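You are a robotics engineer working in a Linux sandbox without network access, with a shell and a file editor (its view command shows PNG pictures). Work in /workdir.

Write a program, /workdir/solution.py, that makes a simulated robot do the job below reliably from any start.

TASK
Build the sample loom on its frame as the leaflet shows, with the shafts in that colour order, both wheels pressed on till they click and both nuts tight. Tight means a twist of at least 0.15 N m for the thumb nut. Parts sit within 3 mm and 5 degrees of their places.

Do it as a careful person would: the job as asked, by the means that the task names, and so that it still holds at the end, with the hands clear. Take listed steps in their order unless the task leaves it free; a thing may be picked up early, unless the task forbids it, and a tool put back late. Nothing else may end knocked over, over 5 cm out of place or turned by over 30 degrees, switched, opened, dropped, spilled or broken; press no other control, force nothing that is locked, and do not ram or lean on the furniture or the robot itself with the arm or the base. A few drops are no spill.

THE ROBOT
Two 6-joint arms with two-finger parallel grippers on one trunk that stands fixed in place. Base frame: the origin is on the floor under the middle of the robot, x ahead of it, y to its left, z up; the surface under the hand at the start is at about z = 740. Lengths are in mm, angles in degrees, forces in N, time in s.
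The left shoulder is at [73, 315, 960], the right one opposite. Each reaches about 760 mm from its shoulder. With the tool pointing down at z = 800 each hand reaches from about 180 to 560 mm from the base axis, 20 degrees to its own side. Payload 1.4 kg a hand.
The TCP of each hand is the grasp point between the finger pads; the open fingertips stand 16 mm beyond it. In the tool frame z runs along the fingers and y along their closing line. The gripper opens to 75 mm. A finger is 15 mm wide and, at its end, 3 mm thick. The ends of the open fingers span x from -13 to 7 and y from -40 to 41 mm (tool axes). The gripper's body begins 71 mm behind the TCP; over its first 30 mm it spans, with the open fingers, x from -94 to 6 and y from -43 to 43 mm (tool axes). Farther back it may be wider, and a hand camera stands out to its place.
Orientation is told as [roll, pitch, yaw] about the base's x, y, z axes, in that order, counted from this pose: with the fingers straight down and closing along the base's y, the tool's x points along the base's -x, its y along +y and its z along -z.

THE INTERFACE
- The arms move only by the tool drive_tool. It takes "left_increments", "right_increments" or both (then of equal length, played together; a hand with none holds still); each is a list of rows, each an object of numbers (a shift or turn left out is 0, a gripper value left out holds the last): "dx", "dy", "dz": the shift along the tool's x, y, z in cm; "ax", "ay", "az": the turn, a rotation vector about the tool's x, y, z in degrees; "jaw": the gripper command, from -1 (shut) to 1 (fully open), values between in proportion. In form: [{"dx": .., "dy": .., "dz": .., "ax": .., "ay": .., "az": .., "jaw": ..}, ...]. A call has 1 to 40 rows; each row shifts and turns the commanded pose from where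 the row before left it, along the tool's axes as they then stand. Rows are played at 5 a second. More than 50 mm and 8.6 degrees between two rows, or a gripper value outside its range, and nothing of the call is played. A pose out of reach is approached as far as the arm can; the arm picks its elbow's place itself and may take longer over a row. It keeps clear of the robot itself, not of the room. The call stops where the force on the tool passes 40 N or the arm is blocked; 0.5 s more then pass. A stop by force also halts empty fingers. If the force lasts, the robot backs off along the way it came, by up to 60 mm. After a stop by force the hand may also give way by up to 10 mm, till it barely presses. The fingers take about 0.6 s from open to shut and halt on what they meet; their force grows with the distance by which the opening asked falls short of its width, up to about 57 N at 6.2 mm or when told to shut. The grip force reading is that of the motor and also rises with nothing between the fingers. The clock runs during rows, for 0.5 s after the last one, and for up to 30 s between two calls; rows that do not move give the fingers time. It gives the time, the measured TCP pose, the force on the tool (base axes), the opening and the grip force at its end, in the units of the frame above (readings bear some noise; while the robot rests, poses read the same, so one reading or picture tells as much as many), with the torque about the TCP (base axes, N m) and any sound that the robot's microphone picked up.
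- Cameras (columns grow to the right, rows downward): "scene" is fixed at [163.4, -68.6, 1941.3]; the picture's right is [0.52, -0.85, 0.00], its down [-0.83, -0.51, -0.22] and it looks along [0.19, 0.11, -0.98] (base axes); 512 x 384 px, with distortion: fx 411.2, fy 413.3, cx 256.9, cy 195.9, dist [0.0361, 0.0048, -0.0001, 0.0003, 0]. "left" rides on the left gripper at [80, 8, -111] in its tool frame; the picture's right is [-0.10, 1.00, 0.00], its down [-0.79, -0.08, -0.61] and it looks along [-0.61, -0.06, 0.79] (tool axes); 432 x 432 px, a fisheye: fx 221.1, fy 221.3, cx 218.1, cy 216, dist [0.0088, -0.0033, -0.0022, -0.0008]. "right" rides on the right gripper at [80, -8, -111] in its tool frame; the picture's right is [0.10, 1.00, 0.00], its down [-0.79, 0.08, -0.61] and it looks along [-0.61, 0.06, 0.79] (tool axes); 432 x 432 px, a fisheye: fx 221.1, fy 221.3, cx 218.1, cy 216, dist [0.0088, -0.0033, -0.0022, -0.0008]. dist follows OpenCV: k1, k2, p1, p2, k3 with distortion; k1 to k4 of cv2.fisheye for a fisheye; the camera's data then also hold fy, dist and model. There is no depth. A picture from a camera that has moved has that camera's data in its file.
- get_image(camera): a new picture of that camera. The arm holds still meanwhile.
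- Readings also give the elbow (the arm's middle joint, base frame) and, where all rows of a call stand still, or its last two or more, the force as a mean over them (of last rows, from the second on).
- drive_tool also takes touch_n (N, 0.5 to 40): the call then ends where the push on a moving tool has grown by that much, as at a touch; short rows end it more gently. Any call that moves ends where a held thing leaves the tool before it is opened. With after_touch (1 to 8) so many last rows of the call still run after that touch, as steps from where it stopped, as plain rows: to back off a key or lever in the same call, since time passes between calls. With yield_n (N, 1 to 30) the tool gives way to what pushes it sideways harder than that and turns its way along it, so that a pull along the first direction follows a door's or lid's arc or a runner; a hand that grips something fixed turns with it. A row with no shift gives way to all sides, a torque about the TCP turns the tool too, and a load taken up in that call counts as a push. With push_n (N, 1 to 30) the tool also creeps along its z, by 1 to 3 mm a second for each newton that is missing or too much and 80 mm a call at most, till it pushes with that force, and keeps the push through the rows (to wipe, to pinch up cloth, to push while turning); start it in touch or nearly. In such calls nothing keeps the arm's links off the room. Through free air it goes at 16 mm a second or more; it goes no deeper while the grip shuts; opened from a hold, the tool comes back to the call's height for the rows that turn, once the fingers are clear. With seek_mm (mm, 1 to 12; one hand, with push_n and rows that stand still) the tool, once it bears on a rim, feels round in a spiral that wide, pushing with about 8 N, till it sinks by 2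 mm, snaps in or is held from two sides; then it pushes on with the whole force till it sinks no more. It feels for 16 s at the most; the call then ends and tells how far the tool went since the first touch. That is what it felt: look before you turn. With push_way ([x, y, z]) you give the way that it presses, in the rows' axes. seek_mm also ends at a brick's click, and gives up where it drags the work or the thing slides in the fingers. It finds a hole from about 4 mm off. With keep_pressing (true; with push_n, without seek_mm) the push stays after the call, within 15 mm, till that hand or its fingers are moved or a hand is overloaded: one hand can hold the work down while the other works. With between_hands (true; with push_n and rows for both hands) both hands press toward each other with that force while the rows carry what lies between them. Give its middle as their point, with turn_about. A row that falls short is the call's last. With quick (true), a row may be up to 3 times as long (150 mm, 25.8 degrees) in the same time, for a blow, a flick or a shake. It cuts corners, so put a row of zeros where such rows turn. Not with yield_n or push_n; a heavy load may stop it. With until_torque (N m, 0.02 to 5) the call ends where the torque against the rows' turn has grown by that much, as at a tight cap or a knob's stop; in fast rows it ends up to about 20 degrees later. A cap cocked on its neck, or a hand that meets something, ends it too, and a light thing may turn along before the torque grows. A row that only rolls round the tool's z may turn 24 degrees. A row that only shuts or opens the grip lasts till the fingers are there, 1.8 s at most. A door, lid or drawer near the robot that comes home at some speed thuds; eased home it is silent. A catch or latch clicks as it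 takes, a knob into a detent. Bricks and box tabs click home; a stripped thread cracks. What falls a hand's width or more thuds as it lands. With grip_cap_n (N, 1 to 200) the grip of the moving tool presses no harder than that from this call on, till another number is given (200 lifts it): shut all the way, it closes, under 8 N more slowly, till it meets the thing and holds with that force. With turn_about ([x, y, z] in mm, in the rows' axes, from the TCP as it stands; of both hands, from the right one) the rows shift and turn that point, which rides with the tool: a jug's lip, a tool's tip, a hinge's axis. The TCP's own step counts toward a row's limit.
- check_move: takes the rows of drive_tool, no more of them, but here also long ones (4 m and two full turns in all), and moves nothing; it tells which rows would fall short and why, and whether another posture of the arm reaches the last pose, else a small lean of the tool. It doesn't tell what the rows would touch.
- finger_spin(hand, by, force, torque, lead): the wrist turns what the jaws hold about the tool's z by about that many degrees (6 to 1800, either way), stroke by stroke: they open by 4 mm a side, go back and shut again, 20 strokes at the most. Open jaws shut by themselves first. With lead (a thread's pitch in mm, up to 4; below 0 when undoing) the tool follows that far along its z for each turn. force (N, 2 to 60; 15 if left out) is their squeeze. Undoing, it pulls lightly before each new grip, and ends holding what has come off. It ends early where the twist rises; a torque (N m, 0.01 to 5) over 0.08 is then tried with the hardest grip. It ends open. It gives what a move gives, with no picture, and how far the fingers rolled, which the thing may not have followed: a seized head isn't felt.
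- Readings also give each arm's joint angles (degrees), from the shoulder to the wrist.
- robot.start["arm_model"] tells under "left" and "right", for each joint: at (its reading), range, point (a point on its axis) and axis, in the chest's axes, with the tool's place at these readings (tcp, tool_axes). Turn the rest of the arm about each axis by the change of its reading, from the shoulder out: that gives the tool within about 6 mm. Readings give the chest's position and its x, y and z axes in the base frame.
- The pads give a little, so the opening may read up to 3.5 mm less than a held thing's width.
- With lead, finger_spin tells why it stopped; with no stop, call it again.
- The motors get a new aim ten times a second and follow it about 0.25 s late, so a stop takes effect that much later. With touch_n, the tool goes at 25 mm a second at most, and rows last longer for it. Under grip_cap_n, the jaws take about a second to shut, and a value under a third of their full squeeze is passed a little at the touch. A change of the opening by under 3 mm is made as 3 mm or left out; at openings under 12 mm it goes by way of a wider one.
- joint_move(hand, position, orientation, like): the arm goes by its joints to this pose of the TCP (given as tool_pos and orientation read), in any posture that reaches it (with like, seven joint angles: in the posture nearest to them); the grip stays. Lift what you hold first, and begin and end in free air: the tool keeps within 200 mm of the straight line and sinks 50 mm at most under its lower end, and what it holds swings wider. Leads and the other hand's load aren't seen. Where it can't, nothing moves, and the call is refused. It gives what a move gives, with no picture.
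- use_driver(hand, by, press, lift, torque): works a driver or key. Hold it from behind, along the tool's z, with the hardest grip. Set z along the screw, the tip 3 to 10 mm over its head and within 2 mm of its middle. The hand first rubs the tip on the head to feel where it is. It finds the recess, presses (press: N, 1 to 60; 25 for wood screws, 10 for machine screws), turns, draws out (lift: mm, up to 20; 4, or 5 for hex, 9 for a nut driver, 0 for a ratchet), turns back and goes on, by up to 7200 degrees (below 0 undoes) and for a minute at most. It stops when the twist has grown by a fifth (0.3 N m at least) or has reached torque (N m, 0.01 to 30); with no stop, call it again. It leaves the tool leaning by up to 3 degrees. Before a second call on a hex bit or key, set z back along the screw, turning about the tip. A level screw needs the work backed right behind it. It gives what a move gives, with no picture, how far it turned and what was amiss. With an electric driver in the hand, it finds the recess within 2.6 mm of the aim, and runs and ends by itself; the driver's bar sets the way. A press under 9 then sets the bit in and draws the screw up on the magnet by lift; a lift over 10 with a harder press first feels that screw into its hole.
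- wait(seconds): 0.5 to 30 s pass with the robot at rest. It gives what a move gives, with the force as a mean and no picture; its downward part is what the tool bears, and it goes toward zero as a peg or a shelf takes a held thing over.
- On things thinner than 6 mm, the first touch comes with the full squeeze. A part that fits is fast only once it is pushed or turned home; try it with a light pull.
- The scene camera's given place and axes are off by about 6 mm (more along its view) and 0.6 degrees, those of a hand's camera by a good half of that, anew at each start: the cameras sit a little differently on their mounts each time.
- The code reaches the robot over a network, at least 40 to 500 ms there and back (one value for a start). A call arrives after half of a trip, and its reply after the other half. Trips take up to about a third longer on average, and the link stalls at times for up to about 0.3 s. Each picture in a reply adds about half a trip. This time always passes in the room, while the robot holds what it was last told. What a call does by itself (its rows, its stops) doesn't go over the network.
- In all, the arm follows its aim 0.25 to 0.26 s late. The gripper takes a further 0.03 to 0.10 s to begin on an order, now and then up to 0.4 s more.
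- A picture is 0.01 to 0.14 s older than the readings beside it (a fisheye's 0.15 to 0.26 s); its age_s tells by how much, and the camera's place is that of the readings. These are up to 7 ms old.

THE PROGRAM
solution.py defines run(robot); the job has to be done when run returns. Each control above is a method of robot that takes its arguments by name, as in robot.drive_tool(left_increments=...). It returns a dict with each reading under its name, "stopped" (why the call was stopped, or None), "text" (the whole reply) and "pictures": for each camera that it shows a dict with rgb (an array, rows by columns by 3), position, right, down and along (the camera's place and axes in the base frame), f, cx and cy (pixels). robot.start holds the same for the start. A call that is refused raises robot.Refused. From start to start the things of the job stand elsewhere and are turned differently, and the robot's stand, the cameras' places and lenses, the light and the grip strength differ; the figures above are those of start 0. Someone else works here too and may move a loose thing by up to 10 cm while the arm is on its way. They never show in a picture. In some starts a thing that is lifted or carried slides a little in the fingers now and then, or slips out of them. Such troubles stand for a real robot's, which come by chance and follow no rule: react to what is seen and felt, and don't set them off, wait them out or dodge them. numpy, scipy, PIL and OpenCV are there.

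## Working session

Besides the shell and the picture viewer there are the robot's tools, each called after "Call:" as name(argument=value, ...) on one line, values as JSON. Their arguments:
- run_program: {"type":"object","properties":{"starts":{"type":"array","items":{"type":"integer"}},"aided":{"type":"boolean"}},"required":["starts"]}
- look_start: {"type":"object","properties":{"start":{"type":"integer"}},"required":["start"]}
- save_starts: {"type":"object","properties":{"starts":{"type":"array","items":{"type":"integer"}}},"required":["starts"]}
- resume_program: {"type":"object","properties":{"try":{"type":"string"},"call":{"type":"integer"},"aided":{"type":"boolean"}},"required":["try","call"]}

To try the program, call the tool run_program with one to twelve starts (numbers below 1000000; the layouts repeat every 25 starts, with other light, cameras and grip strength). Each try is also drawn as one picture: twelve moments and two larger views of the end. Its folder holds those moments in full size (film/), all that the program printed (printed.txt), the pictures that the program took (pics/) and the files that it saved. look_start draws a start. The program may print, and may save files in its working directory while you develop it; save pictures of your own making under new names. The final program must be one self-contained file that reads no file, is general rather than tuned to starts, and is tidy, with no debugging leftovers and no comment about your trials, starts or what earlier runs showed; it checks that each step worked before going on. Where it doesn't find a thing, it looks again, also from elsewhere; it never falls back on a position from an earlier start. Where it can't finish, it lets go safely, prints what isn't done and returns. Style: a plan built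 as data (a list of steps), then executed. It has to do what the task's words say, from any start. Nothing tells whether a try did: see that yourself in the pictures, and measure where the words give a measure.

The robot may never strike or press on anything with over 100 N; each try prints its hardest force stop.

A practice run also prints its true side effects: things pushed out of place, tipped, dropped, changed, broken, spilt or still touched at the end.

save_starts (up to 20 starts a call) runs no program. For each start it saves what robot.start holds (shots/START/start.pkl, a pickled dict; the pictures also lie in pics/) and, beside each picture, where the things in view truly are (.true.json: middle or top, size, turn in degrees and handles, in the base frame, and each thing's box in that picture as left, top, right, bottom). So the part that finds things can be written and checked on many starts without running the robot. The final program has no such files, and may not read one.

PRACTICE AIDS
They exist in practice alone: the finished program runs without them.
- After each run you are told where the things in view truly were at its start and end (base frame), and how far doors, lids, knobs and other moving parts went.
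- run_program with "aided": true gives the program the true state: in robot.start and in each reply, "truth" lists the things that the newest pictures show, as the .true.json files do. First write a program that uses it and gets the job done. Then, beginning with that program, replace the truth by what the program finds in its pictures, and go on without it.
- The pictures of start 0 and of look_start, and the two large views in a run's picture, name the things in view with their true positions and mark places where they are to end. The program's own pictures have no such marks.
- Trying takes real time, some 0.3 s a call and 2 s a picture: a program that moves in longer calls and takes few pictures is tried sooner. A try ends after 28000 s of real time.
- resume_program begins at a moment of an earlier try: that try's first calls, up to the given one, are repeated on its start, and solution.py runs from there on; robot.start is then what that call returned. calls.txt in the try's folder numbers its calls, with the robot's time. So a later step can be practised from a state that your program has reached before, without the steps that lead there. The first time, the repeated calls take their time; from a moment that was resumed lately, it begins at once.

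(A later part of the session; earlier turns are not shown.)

View /workdir/v/a.png

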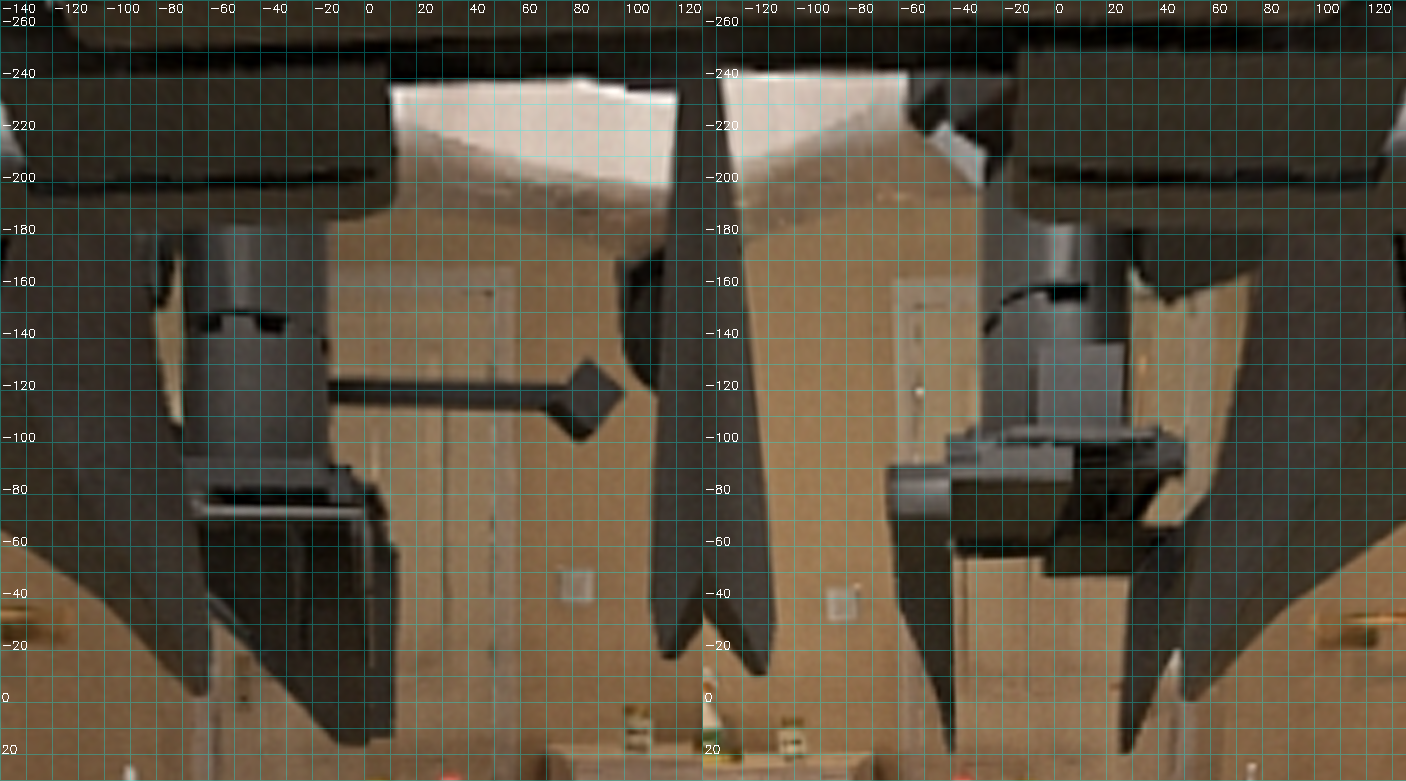

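View /workdir/v/b.png

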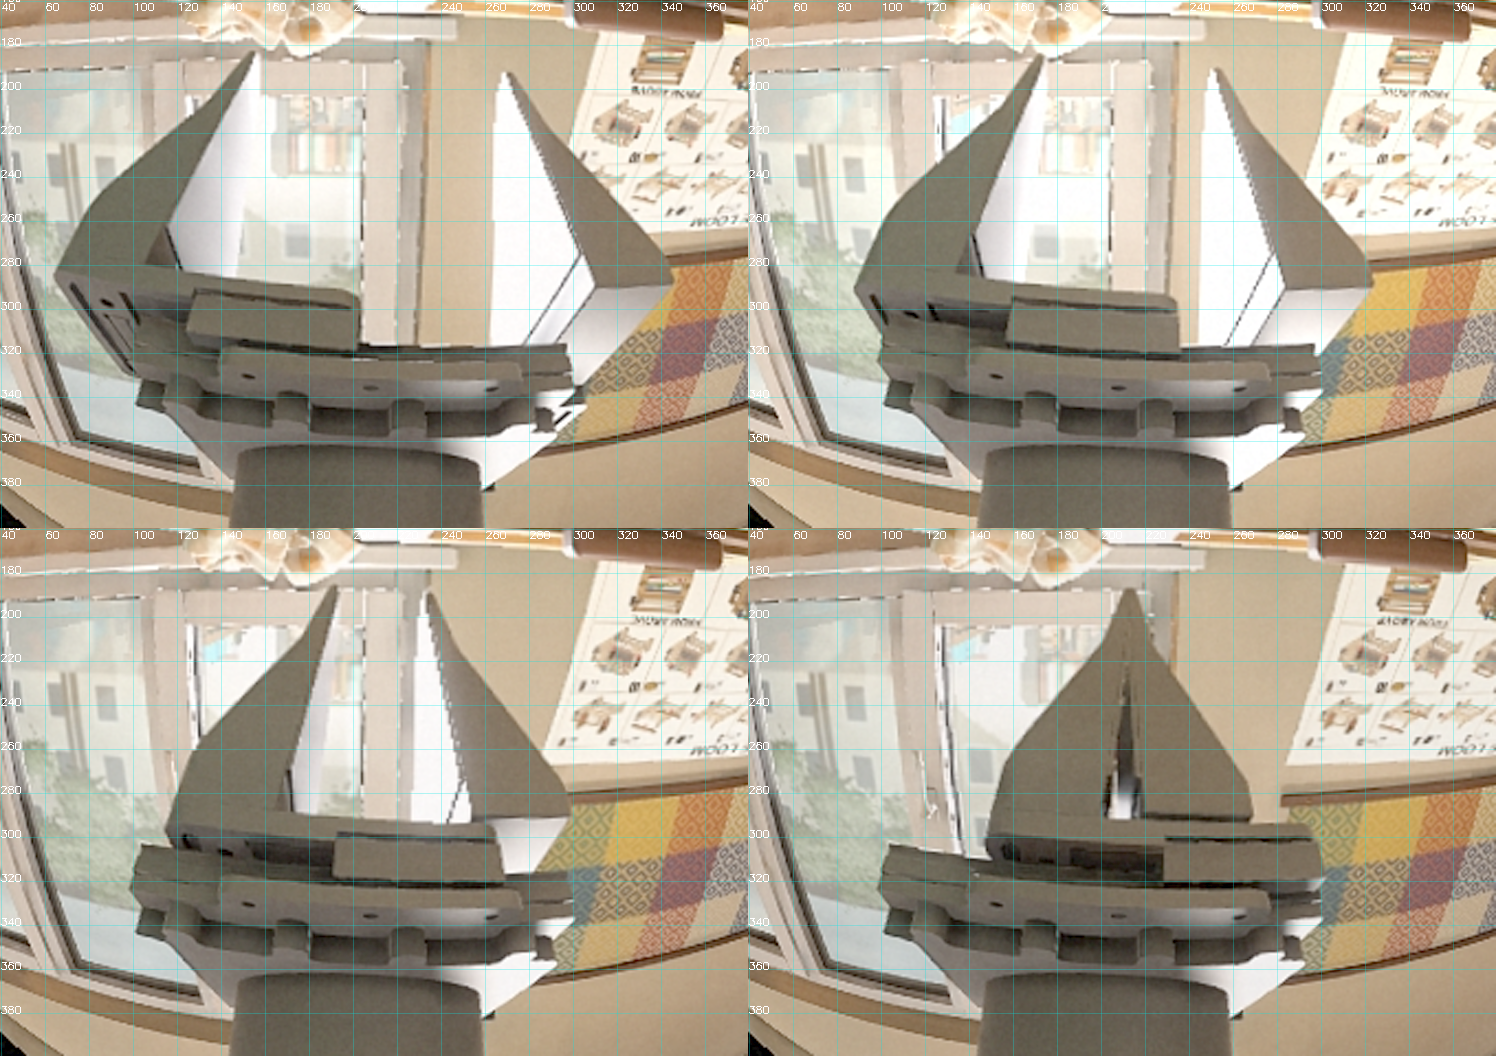

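```bash
cd /workdir && ls -la . src runs && cat src/geo.py src/kin.py src/shapes.py src/vis.py build.py
```

```text
.:
total 116
drwxr-xr-x  8 agent agent 4096 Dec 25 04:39 .
drwxr-xr-x 22 root  root  4096 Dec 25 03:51 ..
-rw-r--r--  1 agent agent 1267 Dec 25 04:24 a1.py
-rw-r--r--  1 agent agent 1920 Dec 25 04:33 a2.py
-rw-r--r--  1 agent agent  535 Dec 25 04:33 a3.py
-rw-r--r--  1 agent agent 1188 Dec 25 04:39 a4.py
-rw-r--r--  1 agent agent  270 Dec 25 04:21 build.py
-rw-r--r--  1 agent agent 1032 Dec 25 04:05 cam.py
-rw-r--r--  1 agent agent 3426 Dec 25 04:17 dims.json
-rw-r--r--  1 agent agent 1628 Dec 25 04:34 e1.py
-rw-r--r--  1 agent agent 7704 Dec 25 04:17 fit.pkl
-rw-r--r--  1 agent agent 3713 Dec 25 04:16 fitdims.py
-rw-r--r--  1 agent agent 1329 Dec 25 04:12 ortho.py
-rw-r--r--  1 agent agent  504 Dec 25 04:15 ov.py
drwxr-xr-x  2 agent agent 4096 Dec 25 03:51 pics
-rw-r--r--  1 agent agent 1115 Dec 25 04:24 plot.py
-rw-r--r--  1 agent agent 6153 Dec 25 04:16 pm.py
-rw-r--r--  1 agent agent 1164 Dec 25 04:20 reach.py
drwxr-xr-x 11 agent agent 4096 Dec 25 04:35 runs
-rw-r--r--  1 agent agent 3947 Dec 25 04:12 sfm.py
-rw-r--r--  1 agent agent  719 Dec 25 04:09 sheet.py
drwxr-xr-x 27 agent agent 4096 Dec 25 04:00 shots
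-rw-r--r--  1 agent agent 5377 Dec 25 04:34 solution.py
drwxr-xr-x  2 agent agent 4096 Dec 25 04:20 src
drwxr-xr-x  3 agent agent 4096 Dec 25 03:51 start0
drwxr-xr-x  2 agent agent 4096 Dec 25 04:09 v

runs:
total 44
drwxr-xr-x 11 agent agent 4096 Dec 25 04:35 .
drwxr-xr-x  8 agent agent 4096 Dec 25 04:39 ..
drwxr-xr-x  3 agent agent 4096 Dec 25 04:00 003_start3
drwxr-xr-x  4 agent agent 4096 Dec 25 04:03 004_start3
drwxr-xr-x  4 agent agent 4096 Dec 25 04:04 005_start3
drwxr-xr-x  4 agent agent 4096 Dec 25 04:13 006_start3
drwxr-xr-x  4 agent agent 4096 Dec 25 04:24 007_start28
drwxr-xr-x  4 agent agent 4096 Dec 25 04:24 007_start3
drwxr-xr-x  4 agent agent 4096 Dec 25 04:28 008_start3
drwxr-xr-x  4 agent agent 4096 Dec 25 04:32 009_start3
drwxr-xr-x  4 agent agent 4096 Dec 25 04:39 010_start3

src:
total 32
drwxr-xr-x 2 agent agent 4096 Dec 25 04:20 .
drwxr-xr-x 8 agent agent 4096 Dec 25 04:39 ..
-rw-r--r-- 1 agent agent 1222 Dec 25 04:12 geo.py
-rw-r--r-- 1 agent agent 2542 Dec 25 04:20 kin.py
-rw-r--r-- 1 agent agent 5897 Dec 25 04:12 shapes.py
-rw-r--r-- 1 agent agent 7105 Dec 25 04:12 vis.py
import cv2
import numpy as np
from scipy.spatial.transform import Rotation

# ---------------------------------------------------------------- rigid poses (mm, radians inside)
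DEG = np.pi / 180
X, Y, Z = np.eye(3)
POINTING_DOWN = np.diag([-1.0, 1.0, -1.0])


def rot(vector):
    return cv2.Rodrigues(np.asarray(vector, float))[0]


def rotvec(matrix):
    return Rotation.from_matrix(matrix).as_rotvec()


def pose(position=(0, 0, 0), turn=None):
    out = np.eye(4)
    out[:3, 3] = position
    if turn is not None:
        out[:3, :3] = turn
    return out


def yawed(x, y, z, degrees=0.0):
    return pose((x, y, z), rot(Z * degrees * DEG))


def inv(t):
    return pose(-t[:3, :3].T @ t[:3, 3], t[:3, :3].T)


def apply(t, points):
    return np.asarray(points, float) @ t[:3, :3].T + t[:3, 3]


def nudged(t, twist):
    """The pose t, shifted and turned along its own axes."""
    return t @ pose(twist[:3], rot(twist[3:]))


def offset(a, b):
    """The twist that nudges pose a onto pose b."""
    d = inv(a) @ b
    return np.r_[d[:3, 3], rotvec(d[:3, :3])]


def shifted(t, shift):
    return pose(t[:3, 3] + shift, t[:3, :3])


def unit(v):
    return v / (np.linalg.norm(v, axis=-1, keepdims=True) + 1e-12)
from geo import *

# ---------------------------------------------------------------- the arms' kinematics
SIDE = {"left": -1, "right": 1}
JOINT_MIN = np.array([-148, -88, 2, -88, 2, -118]) * DEG
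JOINT_MAX = np.array([173, 118, 175, 88, 178, 118]) * DEG
SHOULDER_OUT, UPPER_ARM, FOREARM, WRIST = 20.0, 264.0, (245.0, 60.0), 74.0
FLANGE_TO_TOOL = pose((166.3, 0, -44), [[0, 0, 1], [0, 1, 0], [-1, 0, 0]])


def arm_base(hand):
    return np.array([60.0, -300.0 * SIDE[hand], 960.0])


def link_poses(hand, q):
    """The pose of each link, at its joint, and last that of the tool."""
    s = SIDE[hand]
    steps = [(arm_base(hand), Z * s * q[0]), (X * SHOULDER_OUT, Y * q[1]), (Z * UPPER_ARM, Y * (q[2] - np.pi / 2)),
             (X * FOREARM[0] + Z * FOREARM[1], Y * q[3]), (X * WRIST, Z * s * (np.pi / 2 - q[4])), (X * 0, X * s * q[5])]
    links = [np.eye(4)]
    for position, turn in steps:
        links.append(links[-1] @ pose(position, rot(turn)))
    return links[1:] + [links[-1] @ FLANGE_TO_TOOL]


def forward(hand, q):
    return link_poses(hand, q)[-1]


def jacobian(hand, q):
    """The tool's shift and turn, in base axes, for each joint."""
    *links, tool = link_poses(hand, q)
    s = SIDE[hand]
    axes = np.array([link[:3, :3] @ a for link, a in zip(links, (Z * s, Y, Y, Y, -Z * s, X * s))])
    return np.c_[np.cross(axes, tool[:3, 3] - np.array([link[:3, 3] for link in links])), axes].T


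def inverse(hand, tool):
    """Joint angles for a tool pose, and the margin left to the arm's limits (degrees; below 0 is out of reach)."""
    s = SIDE[hand]
    flange = tool @ inv(FLANGE_TO_TOOL)
    wrist = flange[:3, 3] - arm_base(hand)
    heading = np.arctan2(wrist[1], wrist[0])
    turn = rot(-Z * heading) @ flange[:3, :3]
    pitch, swing = np.arctan2(-turn[2, 0], turn[0, 0]), np.arcsin(np.clip(turn[1, 0], -1, 1))
    roll = np.arctan2(-turn[1, 2], turn[1, 1])
    out, up = np.hypot(*wrist[:2]) - SHOULDER_OUT - WRIST * np.cos(pitch), wrist[2] + WRIST * np.sin(pitch)
    span, fore = np.hypot(out, up), np.hypot(*FOREARM)
    bend = np.arccos(np.clip((span ** 2 - UPPER_ARM ** 2 - fore ** 2) / (2 * UPPER_ARM * fore), -1, 1))
    shoulder = np.arctan2(out, up) - np.arctan2(fore * np.sin(bend), UPPER_ARM + fore * np.cos(bend))
    elbow = bend + np.arctan2(FOREARM[1], FOREARM[0])
    q = np.array([s * heading, shoulder, elbow, pitch + np.pi / 2 - shoulder - elbow, np.pi / 2 - s * swing, s * roll])
    return q, min((q - JOINT_MIN).min() / DEG, (JOINT_MAX - q).min() / DEG, (UPPER_ARM + fore - span) / 2)
from geo import *

# ---------------------------------------------------------------- solids made of boxes and cylinders
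COLOURS = {
    "table": (88, 125, 98), "wood": (225, 175, 110), "tray": (195, 165, 120), "peg": (240, 205, 150),
    "dark": (105, 65, 52), "cloth": (228, 215, 195), "steel": (165, 158, 150), "black": (48, 43, 42),
    "brass": (205, 150, 35), "hole": (45, 28, 15), "red": (190, 55, 48), "yellow": (225, 170, 40),
    "green": (62, 140, 65), "blue": (55, 90, 160), "wires": (110, 95, 70),
}
MATERIALS = list(COLOURS)


def box(material, x, y, z):
    return MATERIALS.index(material), -1, np.sort(np.array([x, y, z], float), 1).T


def rod(material, axis, centre, radius, span):
    """A cylinder along an axis; centre gives the two other coordinates."""
    limits = [(c - radius, c + radius) for c in centre]
    limits.insert(axis, span)
    return MATERIALS.index(material), axis, np.sort(np.array(limits, float), 1).T


def both(half):
    return -half, half


class Shape:
    def __init__(self, solids, spacing=5.0):
        self.material = np.array([s[0] for s in solids])
        self.axis = np.array([s[1] for s in solids])
        self.lo = np.array([s[2][0] for s in solids])
        self.hi = np.array([s[2][1] for s in solids])
        self.spacing = spacing
        self.edges = self._fixed_edges()

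    def _along(self, length):
        n = max(1, int(round(length / self.spacing)), 2 if length > 5 else 1)
        return (np.arange(n) + 0.5) / n

    def _material_at(self, points):
        u = (points[:, None] - self.lo) / (self.hi - self.lo) * 2 - 1
        inside = (np.abs(u) < 1).all(2)
        across = np.arange(3) != self.axis[:, None]
        inside &= (self.axis < 0) | ((u * u * across).sum(2) < 1)
        return np.where(inside.any(1), self.material[inside.argmax(1)], -1)

    def _fixed_edges(self):
        """Samples (solid, place within its box, tangent) of the edges that show on the surface."""
        rows = []
        for k, (axis, size) in enumerate(zip(self.axis, self.hi - self.lo)):
            for a in range(3) if axis < 0 else [axis]:
                ea, eb, ec = np.roll(np.eye(3), -a, 0)
                if axis < 0:
                    rows += [np.r_[k, s * ea + i * eb + j * ec, ea, eb]
                             for s in self._along(size[a]) for i in (0, 1) for j in (0, 1) if size[a] > 2.5]
                    continue
                n = max(10, int(np.pi * (size @ eb) / self.spacing * 1.3))
                for angle in np.arange(n) * 2 * np.pi / n:
                    out = np.cos(angle) * eb + np.sin(angle) * ec
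                    rows += [np.r_[k, end * ea + (eb + ec + out) / 2, np.cross(ea, out), out] for end in (0, 1)]
        rows = np.array(rows)
        points = self.points(rows)
        u, v = rows[:, 7:10] * 0.08, np.cross(rows[:, 4:7], rows[:, 7:10]) * 0.08
        a, b, c, d = (self._material_at(points + i * u + j * v) for i, j in ((1, 1), (1, -1), (-1, -1), (-1, 1)))
        keep = ~((a == b) & (c == d) | (a == d) & (b == c)) & (np.min([a, b, c, d], 0) < 0)
        _, first = np.unique(np.round(points[keep] / 0.7), axis=0, return_index=True)
        return rows[keep][np.sort(first), :7]

    def points(self, rows):
        k = rows[:, 0].astype(int)
        return self.lo[k] + rows[:, 1:4] * (self.hi[k] - self.lo[k])

    def outline(self, eye):
        """Edge samples as seen from a point: the fixed ones and the cylinders' flanks."""
        rows = [self.edges]
        for k in np.flatnonzero((self.axis >= 0) & (self.material != MATERIALS.index("hole"))):
            size, ea = self.hi[k] - self.lo[k], np.eye(3)[self.axis[k]]
            to_eye = (eye - (self.lo[k] + self.hi[k]) / 2) * (1 - ea)
            ratio = size[self.axis[k] - 1] / 2 / (np.linalg.norm(to_eye) + 1e-9)
            if ratio < 0.9:
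                s = self._along(size @ ea)[:, None]
                for side in both(np.sqrt(1 - ratio ** 2)):
                    out = ratio * unit(to_eye) + side * np.cross(ea, unit(to_eye))
                    rows.append(np.c_[np.full(len(s), k), s * ea + (1 - ea + out) / 2, np.tile(ea, (len(s), 1))])
        return np.vstack(rows)

    def cast(self, eye, rays):
        """The rays that hit, and for each its distance, material and surface normal."""
        recip = 1 / np.where(np.abs(rays) < 1e-9, 1e-9, rays)
        a, b = (self.lo.min(0) - eye) * recip, (self.hi.max(0) - eye) * recip
        some = np.flatnonzero(np.maximum(np.minimum(a, b).max(1), 0) < np.maximum(a, b).min(1))
        rays, recip = rays[some], recip[some].T[:, :, None].astype(np.float32)
        a = (self.lo - eye).T[:, None].astype(np.float32) * recip
        b = (self.hi - eye).T[:, None].astype(np.float32) * recip
        enter, leave = np.minimum(a, b), np.maximum(a, b)
        for k in np.flatnonzero(self.axis >= 0):
            across = np.arange(3) != self.axis[k]
            d, o = rays[:, across], (eye - (self.lo[k] + self.hi[k]) / 2)[across]
            dd, od = (d * d).sum(1) + 1e-12, d @ o
            square = od * od - dd * (o @ o - ((self.hi[k] - self.lo[k])[across][0] / 2) ** 2)
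            half = np.where(square > 0, np.sqrt(np.abs(square)), -1.0)
            enter[across, :, k], leave[across, :, k] = (-od - half) / dd, (-od + half) / dd
        near = enter.max(0)
        near[(near > leave.min(0)) | (near < 0)] = np.inf
        k = near.argmin(1)
        hit = np.flatnonzero(np.isfinite(near[np.arange(len(k)), k]))
        k, rays = k[hit], rays[hit]
        distance, face = near[hit, k], enter[:, hit, k].argmax(0)
        normal = -np.eye(3)[face] * np.sign(rays)
        radial = (eye + rays * distance[:, None] - (self.lo[k] + self.hi[k]) / 2) * (np.arange(3) != self.axis[k, None])
        flank = (self.axis[k] >= 0) & (face != self.axis[k])
        return some[hit], distance, self.material[k], np.where(flank[:, None], unit(radial), normal)
from shapes import *

# ---------------------------------------------------------------- pictures and edge matching
TABLE_Z = 740.0
LOG_COLOURS = np.log(np.array(list(COLOURS.values()), float) + 12)
TO_LIGHT_AND_HUE = np.array([[0.35, 0.45, 0.2], [1, -1, 0], [0.35, 0.35, -0.7]])
FUZZY = [MATERIALS.index(m) for m in ("steel", "brass", "wires")]


class Picture:
    """A hand camera's fisheye picture. Points and rays are in the camera's axes."""

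    def __init__(self, data, hidden=None):
        self.rgb = np.asarray(data["rgb"])
        self.focal = np.array([data["f"], data["fy"]])
        self.centre = np.array([data["cx"], data["cy"]])
        self.angles = np.linspace(0, 1.6, 801)
        self.radii = self.angles * (1 + sum(k * self.angles ** (2 * i + 2) for i, k in enumerate(data["dist"])))
        self.smooth = cv2.GaussianBlur(self.rgb.astype(np.float32), (0, 0), 0.6)
        rows, cols = self.rgb.shape[:2]
        free = np.hypot(*np.meshgrid(np.arange(cols) - data["cx"], np.arange(rows) - data["cy"])) < 0.545 * cols
        free[[0, -1]] = free[:, [0, -1]] = False
        if hidden is not None:
            free &= ~hidden(self)
        self.room = cv2.distanceTransform(free.astype(np.uint8), cv2.DIST_L2, 3)

    def project(self, points):
        across = np.hypot(points[..., 0], points[..., 1]) + 1e-9
        radius = np.interp(np.arctan2(across, points[..., 2]), self.angles, self.radii)
        return points[..., :2] * (radius / across)[..., None] * self.focal + self.centre

    def rays(self, pixels):
        flat = (pixels - self.centre) / self.focal
        angle = np.interp(np.linalg.norm(flat, axis=-1), self.radii, self.angles)[..., None]
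        return np.concatenate([unit(flat) * np.sin(angle), np.cos(angle)], -1)

    @staticmethod
    def sample(image, pixels):
        pixels = pixels.astype(np.float32)
        return cv2.remap(image, pixels[..., 0], pixels[..., 1], cv2.INTER_LINEAR)

    def clearance(self, pixels):
        """How far pixels lie from the rim of the picture and from the hand itself."""
        col, row = np.clip(np.round(pixels).astype(int), 0, np.array(self.room.shape[::-1]) - 1).T
        return self.room[row, col].T


def cast(bodies, camera, rays):
    """What the rays meet: distance, body number (-1 for the table), material and normal."""
    rays = rays @ camera[:3, :3].T
    distance = np.minimum((camera[2, 3] - TABLE_Z) / np.maximum(-rays[:, 2], 1e-6), 5000)
    who, material, normal = np.full(len(rays), -1), np.zeros(len(rays), int), np.tile(Z, (len(rays), 1))
    for number, (shape, place) in enumerate(bodies):
        hit, d, m, n = shape.cast(apply(inv(place), camera[:3, 3]), rays @ place[:3, :3])
        nearer = d < distance[hit]
        hit = hit[nearer]
        distance[hit], who[hit], material[hit], normal[hit] = d[nearer], number, m[nearer], n[nearer] @ place[:3, :3].T
    return distance, who, material, normal


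def visible_edges(picture, camera, bodies, wanted, gap=2.5):
    """Edge samples of the wanted bodies that should show cleanly, with the colour step expected across each."""
    found = []
    for number in wanted:
        shape, place = bodies[number]
        local = inv(camera) @ place
        rows = shape.outline(inv(local)[:3, 3])
        points = apply(local, shape.points(rows))
        pixels = picture.project(points)
        tangent = picture.project(points + 0.5 * rows[:, 4:7] @ local[:3, :3].T) - pixels
        keep = (picture.clearance(pixels) > 3) & (points[:, 2] > 20) & (np.linalg.norm(tangent, axis=1) > 0.08)
        cells = np.c_[pixels[keep] // gap, np.round(unit(tangent[keep])), np.linalg.norm(points[keep], axis=1) // 6]
        keep = np.flatnonzero(keep)[np.unique(cells, axis=0, return_index=True)[1]]
        found.append((np.full(len(keep), number), rows[keep], shape.points(rows[keep]), pixels[keep],
                      unit(tangent[keep])[:, ::-1] * (1, -1), np.linalg.norm(points[keep], axis=1)))
    names = "body", "row", "point", "pixel", "normal", "range"
    edges = {name: np.concatenate([f[i] for f in found]) for i, name in enumerate(names)}

    def beside(px):
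        spots = edges["pixel"] + np.array(both(px))[:, None, None] * edges["normal"]
        return [a.reshape(2, len(edges["body"]), *a.shape[1:]) for a in cast(bodies, camera, picture.rays(spots).reshape(-1, 3))]

    distance, who = beside(0.15)[:2]
    keep = ((who == edges["body"]) & (np.abs(distance - edges["range"]) < 2.5)).any(0) & (distance.min(0) > edges["range"] - 3)
    edges = {name: values[keep] for name, values in edges.items()}
    (distance, who, material, normal), (_, who_far, material_far, normal_far) = beside(0.5), beside(2.2)
    clean = ((who == who_far) & (material == material_far) & ((normal * normal_far).sum(2) > 0.6)).all(0)
    look = LOG_COLOURS[material] @ TO_LIGHT_AND_HUE.T
    look[..., 0] += 0.45 * (normal_far[..., 2] - 1)
    edges["step"] = look[1] - look[0]
    edges["vague"] = np.isin(material, FUZZY).any(0) | (distance.max(0) > 900)
    distinct = (material[0] != material[1]) | ((normal[0] * normal[1]).sum(1) < 0.5) | (np.abs(distance[0] - distance[1]) > 8)
    keep = clean & distinct
    return {name: values[keep] for name, values in edges.items()}


def edge_candidates(picture, edges, reach, count=4):
    """Colour steps across each edge sample: their offsets (px) and how well each suits the expected step."""
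    offsets = np.arange(-reach - 2, reach + 2.1, 0.5)
    normal = edges["normal"][:, None]
    line = edges["pixel"][:, None] + offsets[:, None] * normal
    colour = sum(picture.sample(picture.smooth, line + s * normal[..., ::-1] * (1, -1)) for s in (-1.2, 0, 1.2)) / 3
    slope = np.linalg.norm(colour[:, 2:] - colour[:, :-2], axis=2)[:, 2:-2]
    look = np.log(colour + 12) @ TO_LIGHT_AND_HUE.T
    step = look[:, 8:] - look[:, :-8]
    before, here, after = slope[:, :-2], slope[:, 1:-1], slope[:, 2:]
    expected = edges["step"][:, None]
    spread = np.array([0.33, 0.07, 0.08]) + np.array([0.2, 0.3, 0.3]) * np.abs(expected) + 0.3 * edges["vague"][:, None, None]
    misfit = (((step - 0.85 * expected) / spread) ** 2).sum(2)
    strength = (step * step * (1, 3, 3)).sum(2)
    suits = strength / (strength + 0.15 ** 2) * (1 + misfit / 6) ** -3
    suits *= (here > before) & (here >= after) & (here > 2.0) & (picture.clearance(line[:, 4:-4]) > 2)
    exact = offsets[4:-4] + 0.25 * (before - after) / np.minimum(before - 2 * here + after, -1e-6)
    best = np.argsort(-suits, 1)[:, :count]
    return np.take_along_axis(exact, best, 1), np.take_along_axis(suits, best, 1)


def edge_rows(picture, local, edges, pick):
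    """Offsets (px) of edge samples from where they were looked for, and their change with a nudge of the body."""
    points, normal = edges["point"][pick], edges["normal"][pick]
    seen = apply(local, points)
    pixels = picture.project(seen)
    gradient = np.stack([((picture.project(seen + 0.1 * axis) - pixels) * normal).sum(1) * 10 for axis in local[:3, :3].T], 1)
    return ((pixels - edges["pixel"][pick]) * normal).sum(1), np.c_[gradient, np.cross(points, gradient)]
import sys,re
out=[]
for i,f in enumerate(sys.argv[1:]):
    s=open(f if '/' in f or f.endswith('.py') else f'src/{f}.py').read()
    s=re.sub(r'^from \w+ import \*\n','',s,flags=re.M)
    out.append(s.strip('\n'))
open('solution.py','w').write('\n\n\n'.join(out)+'\n')
```

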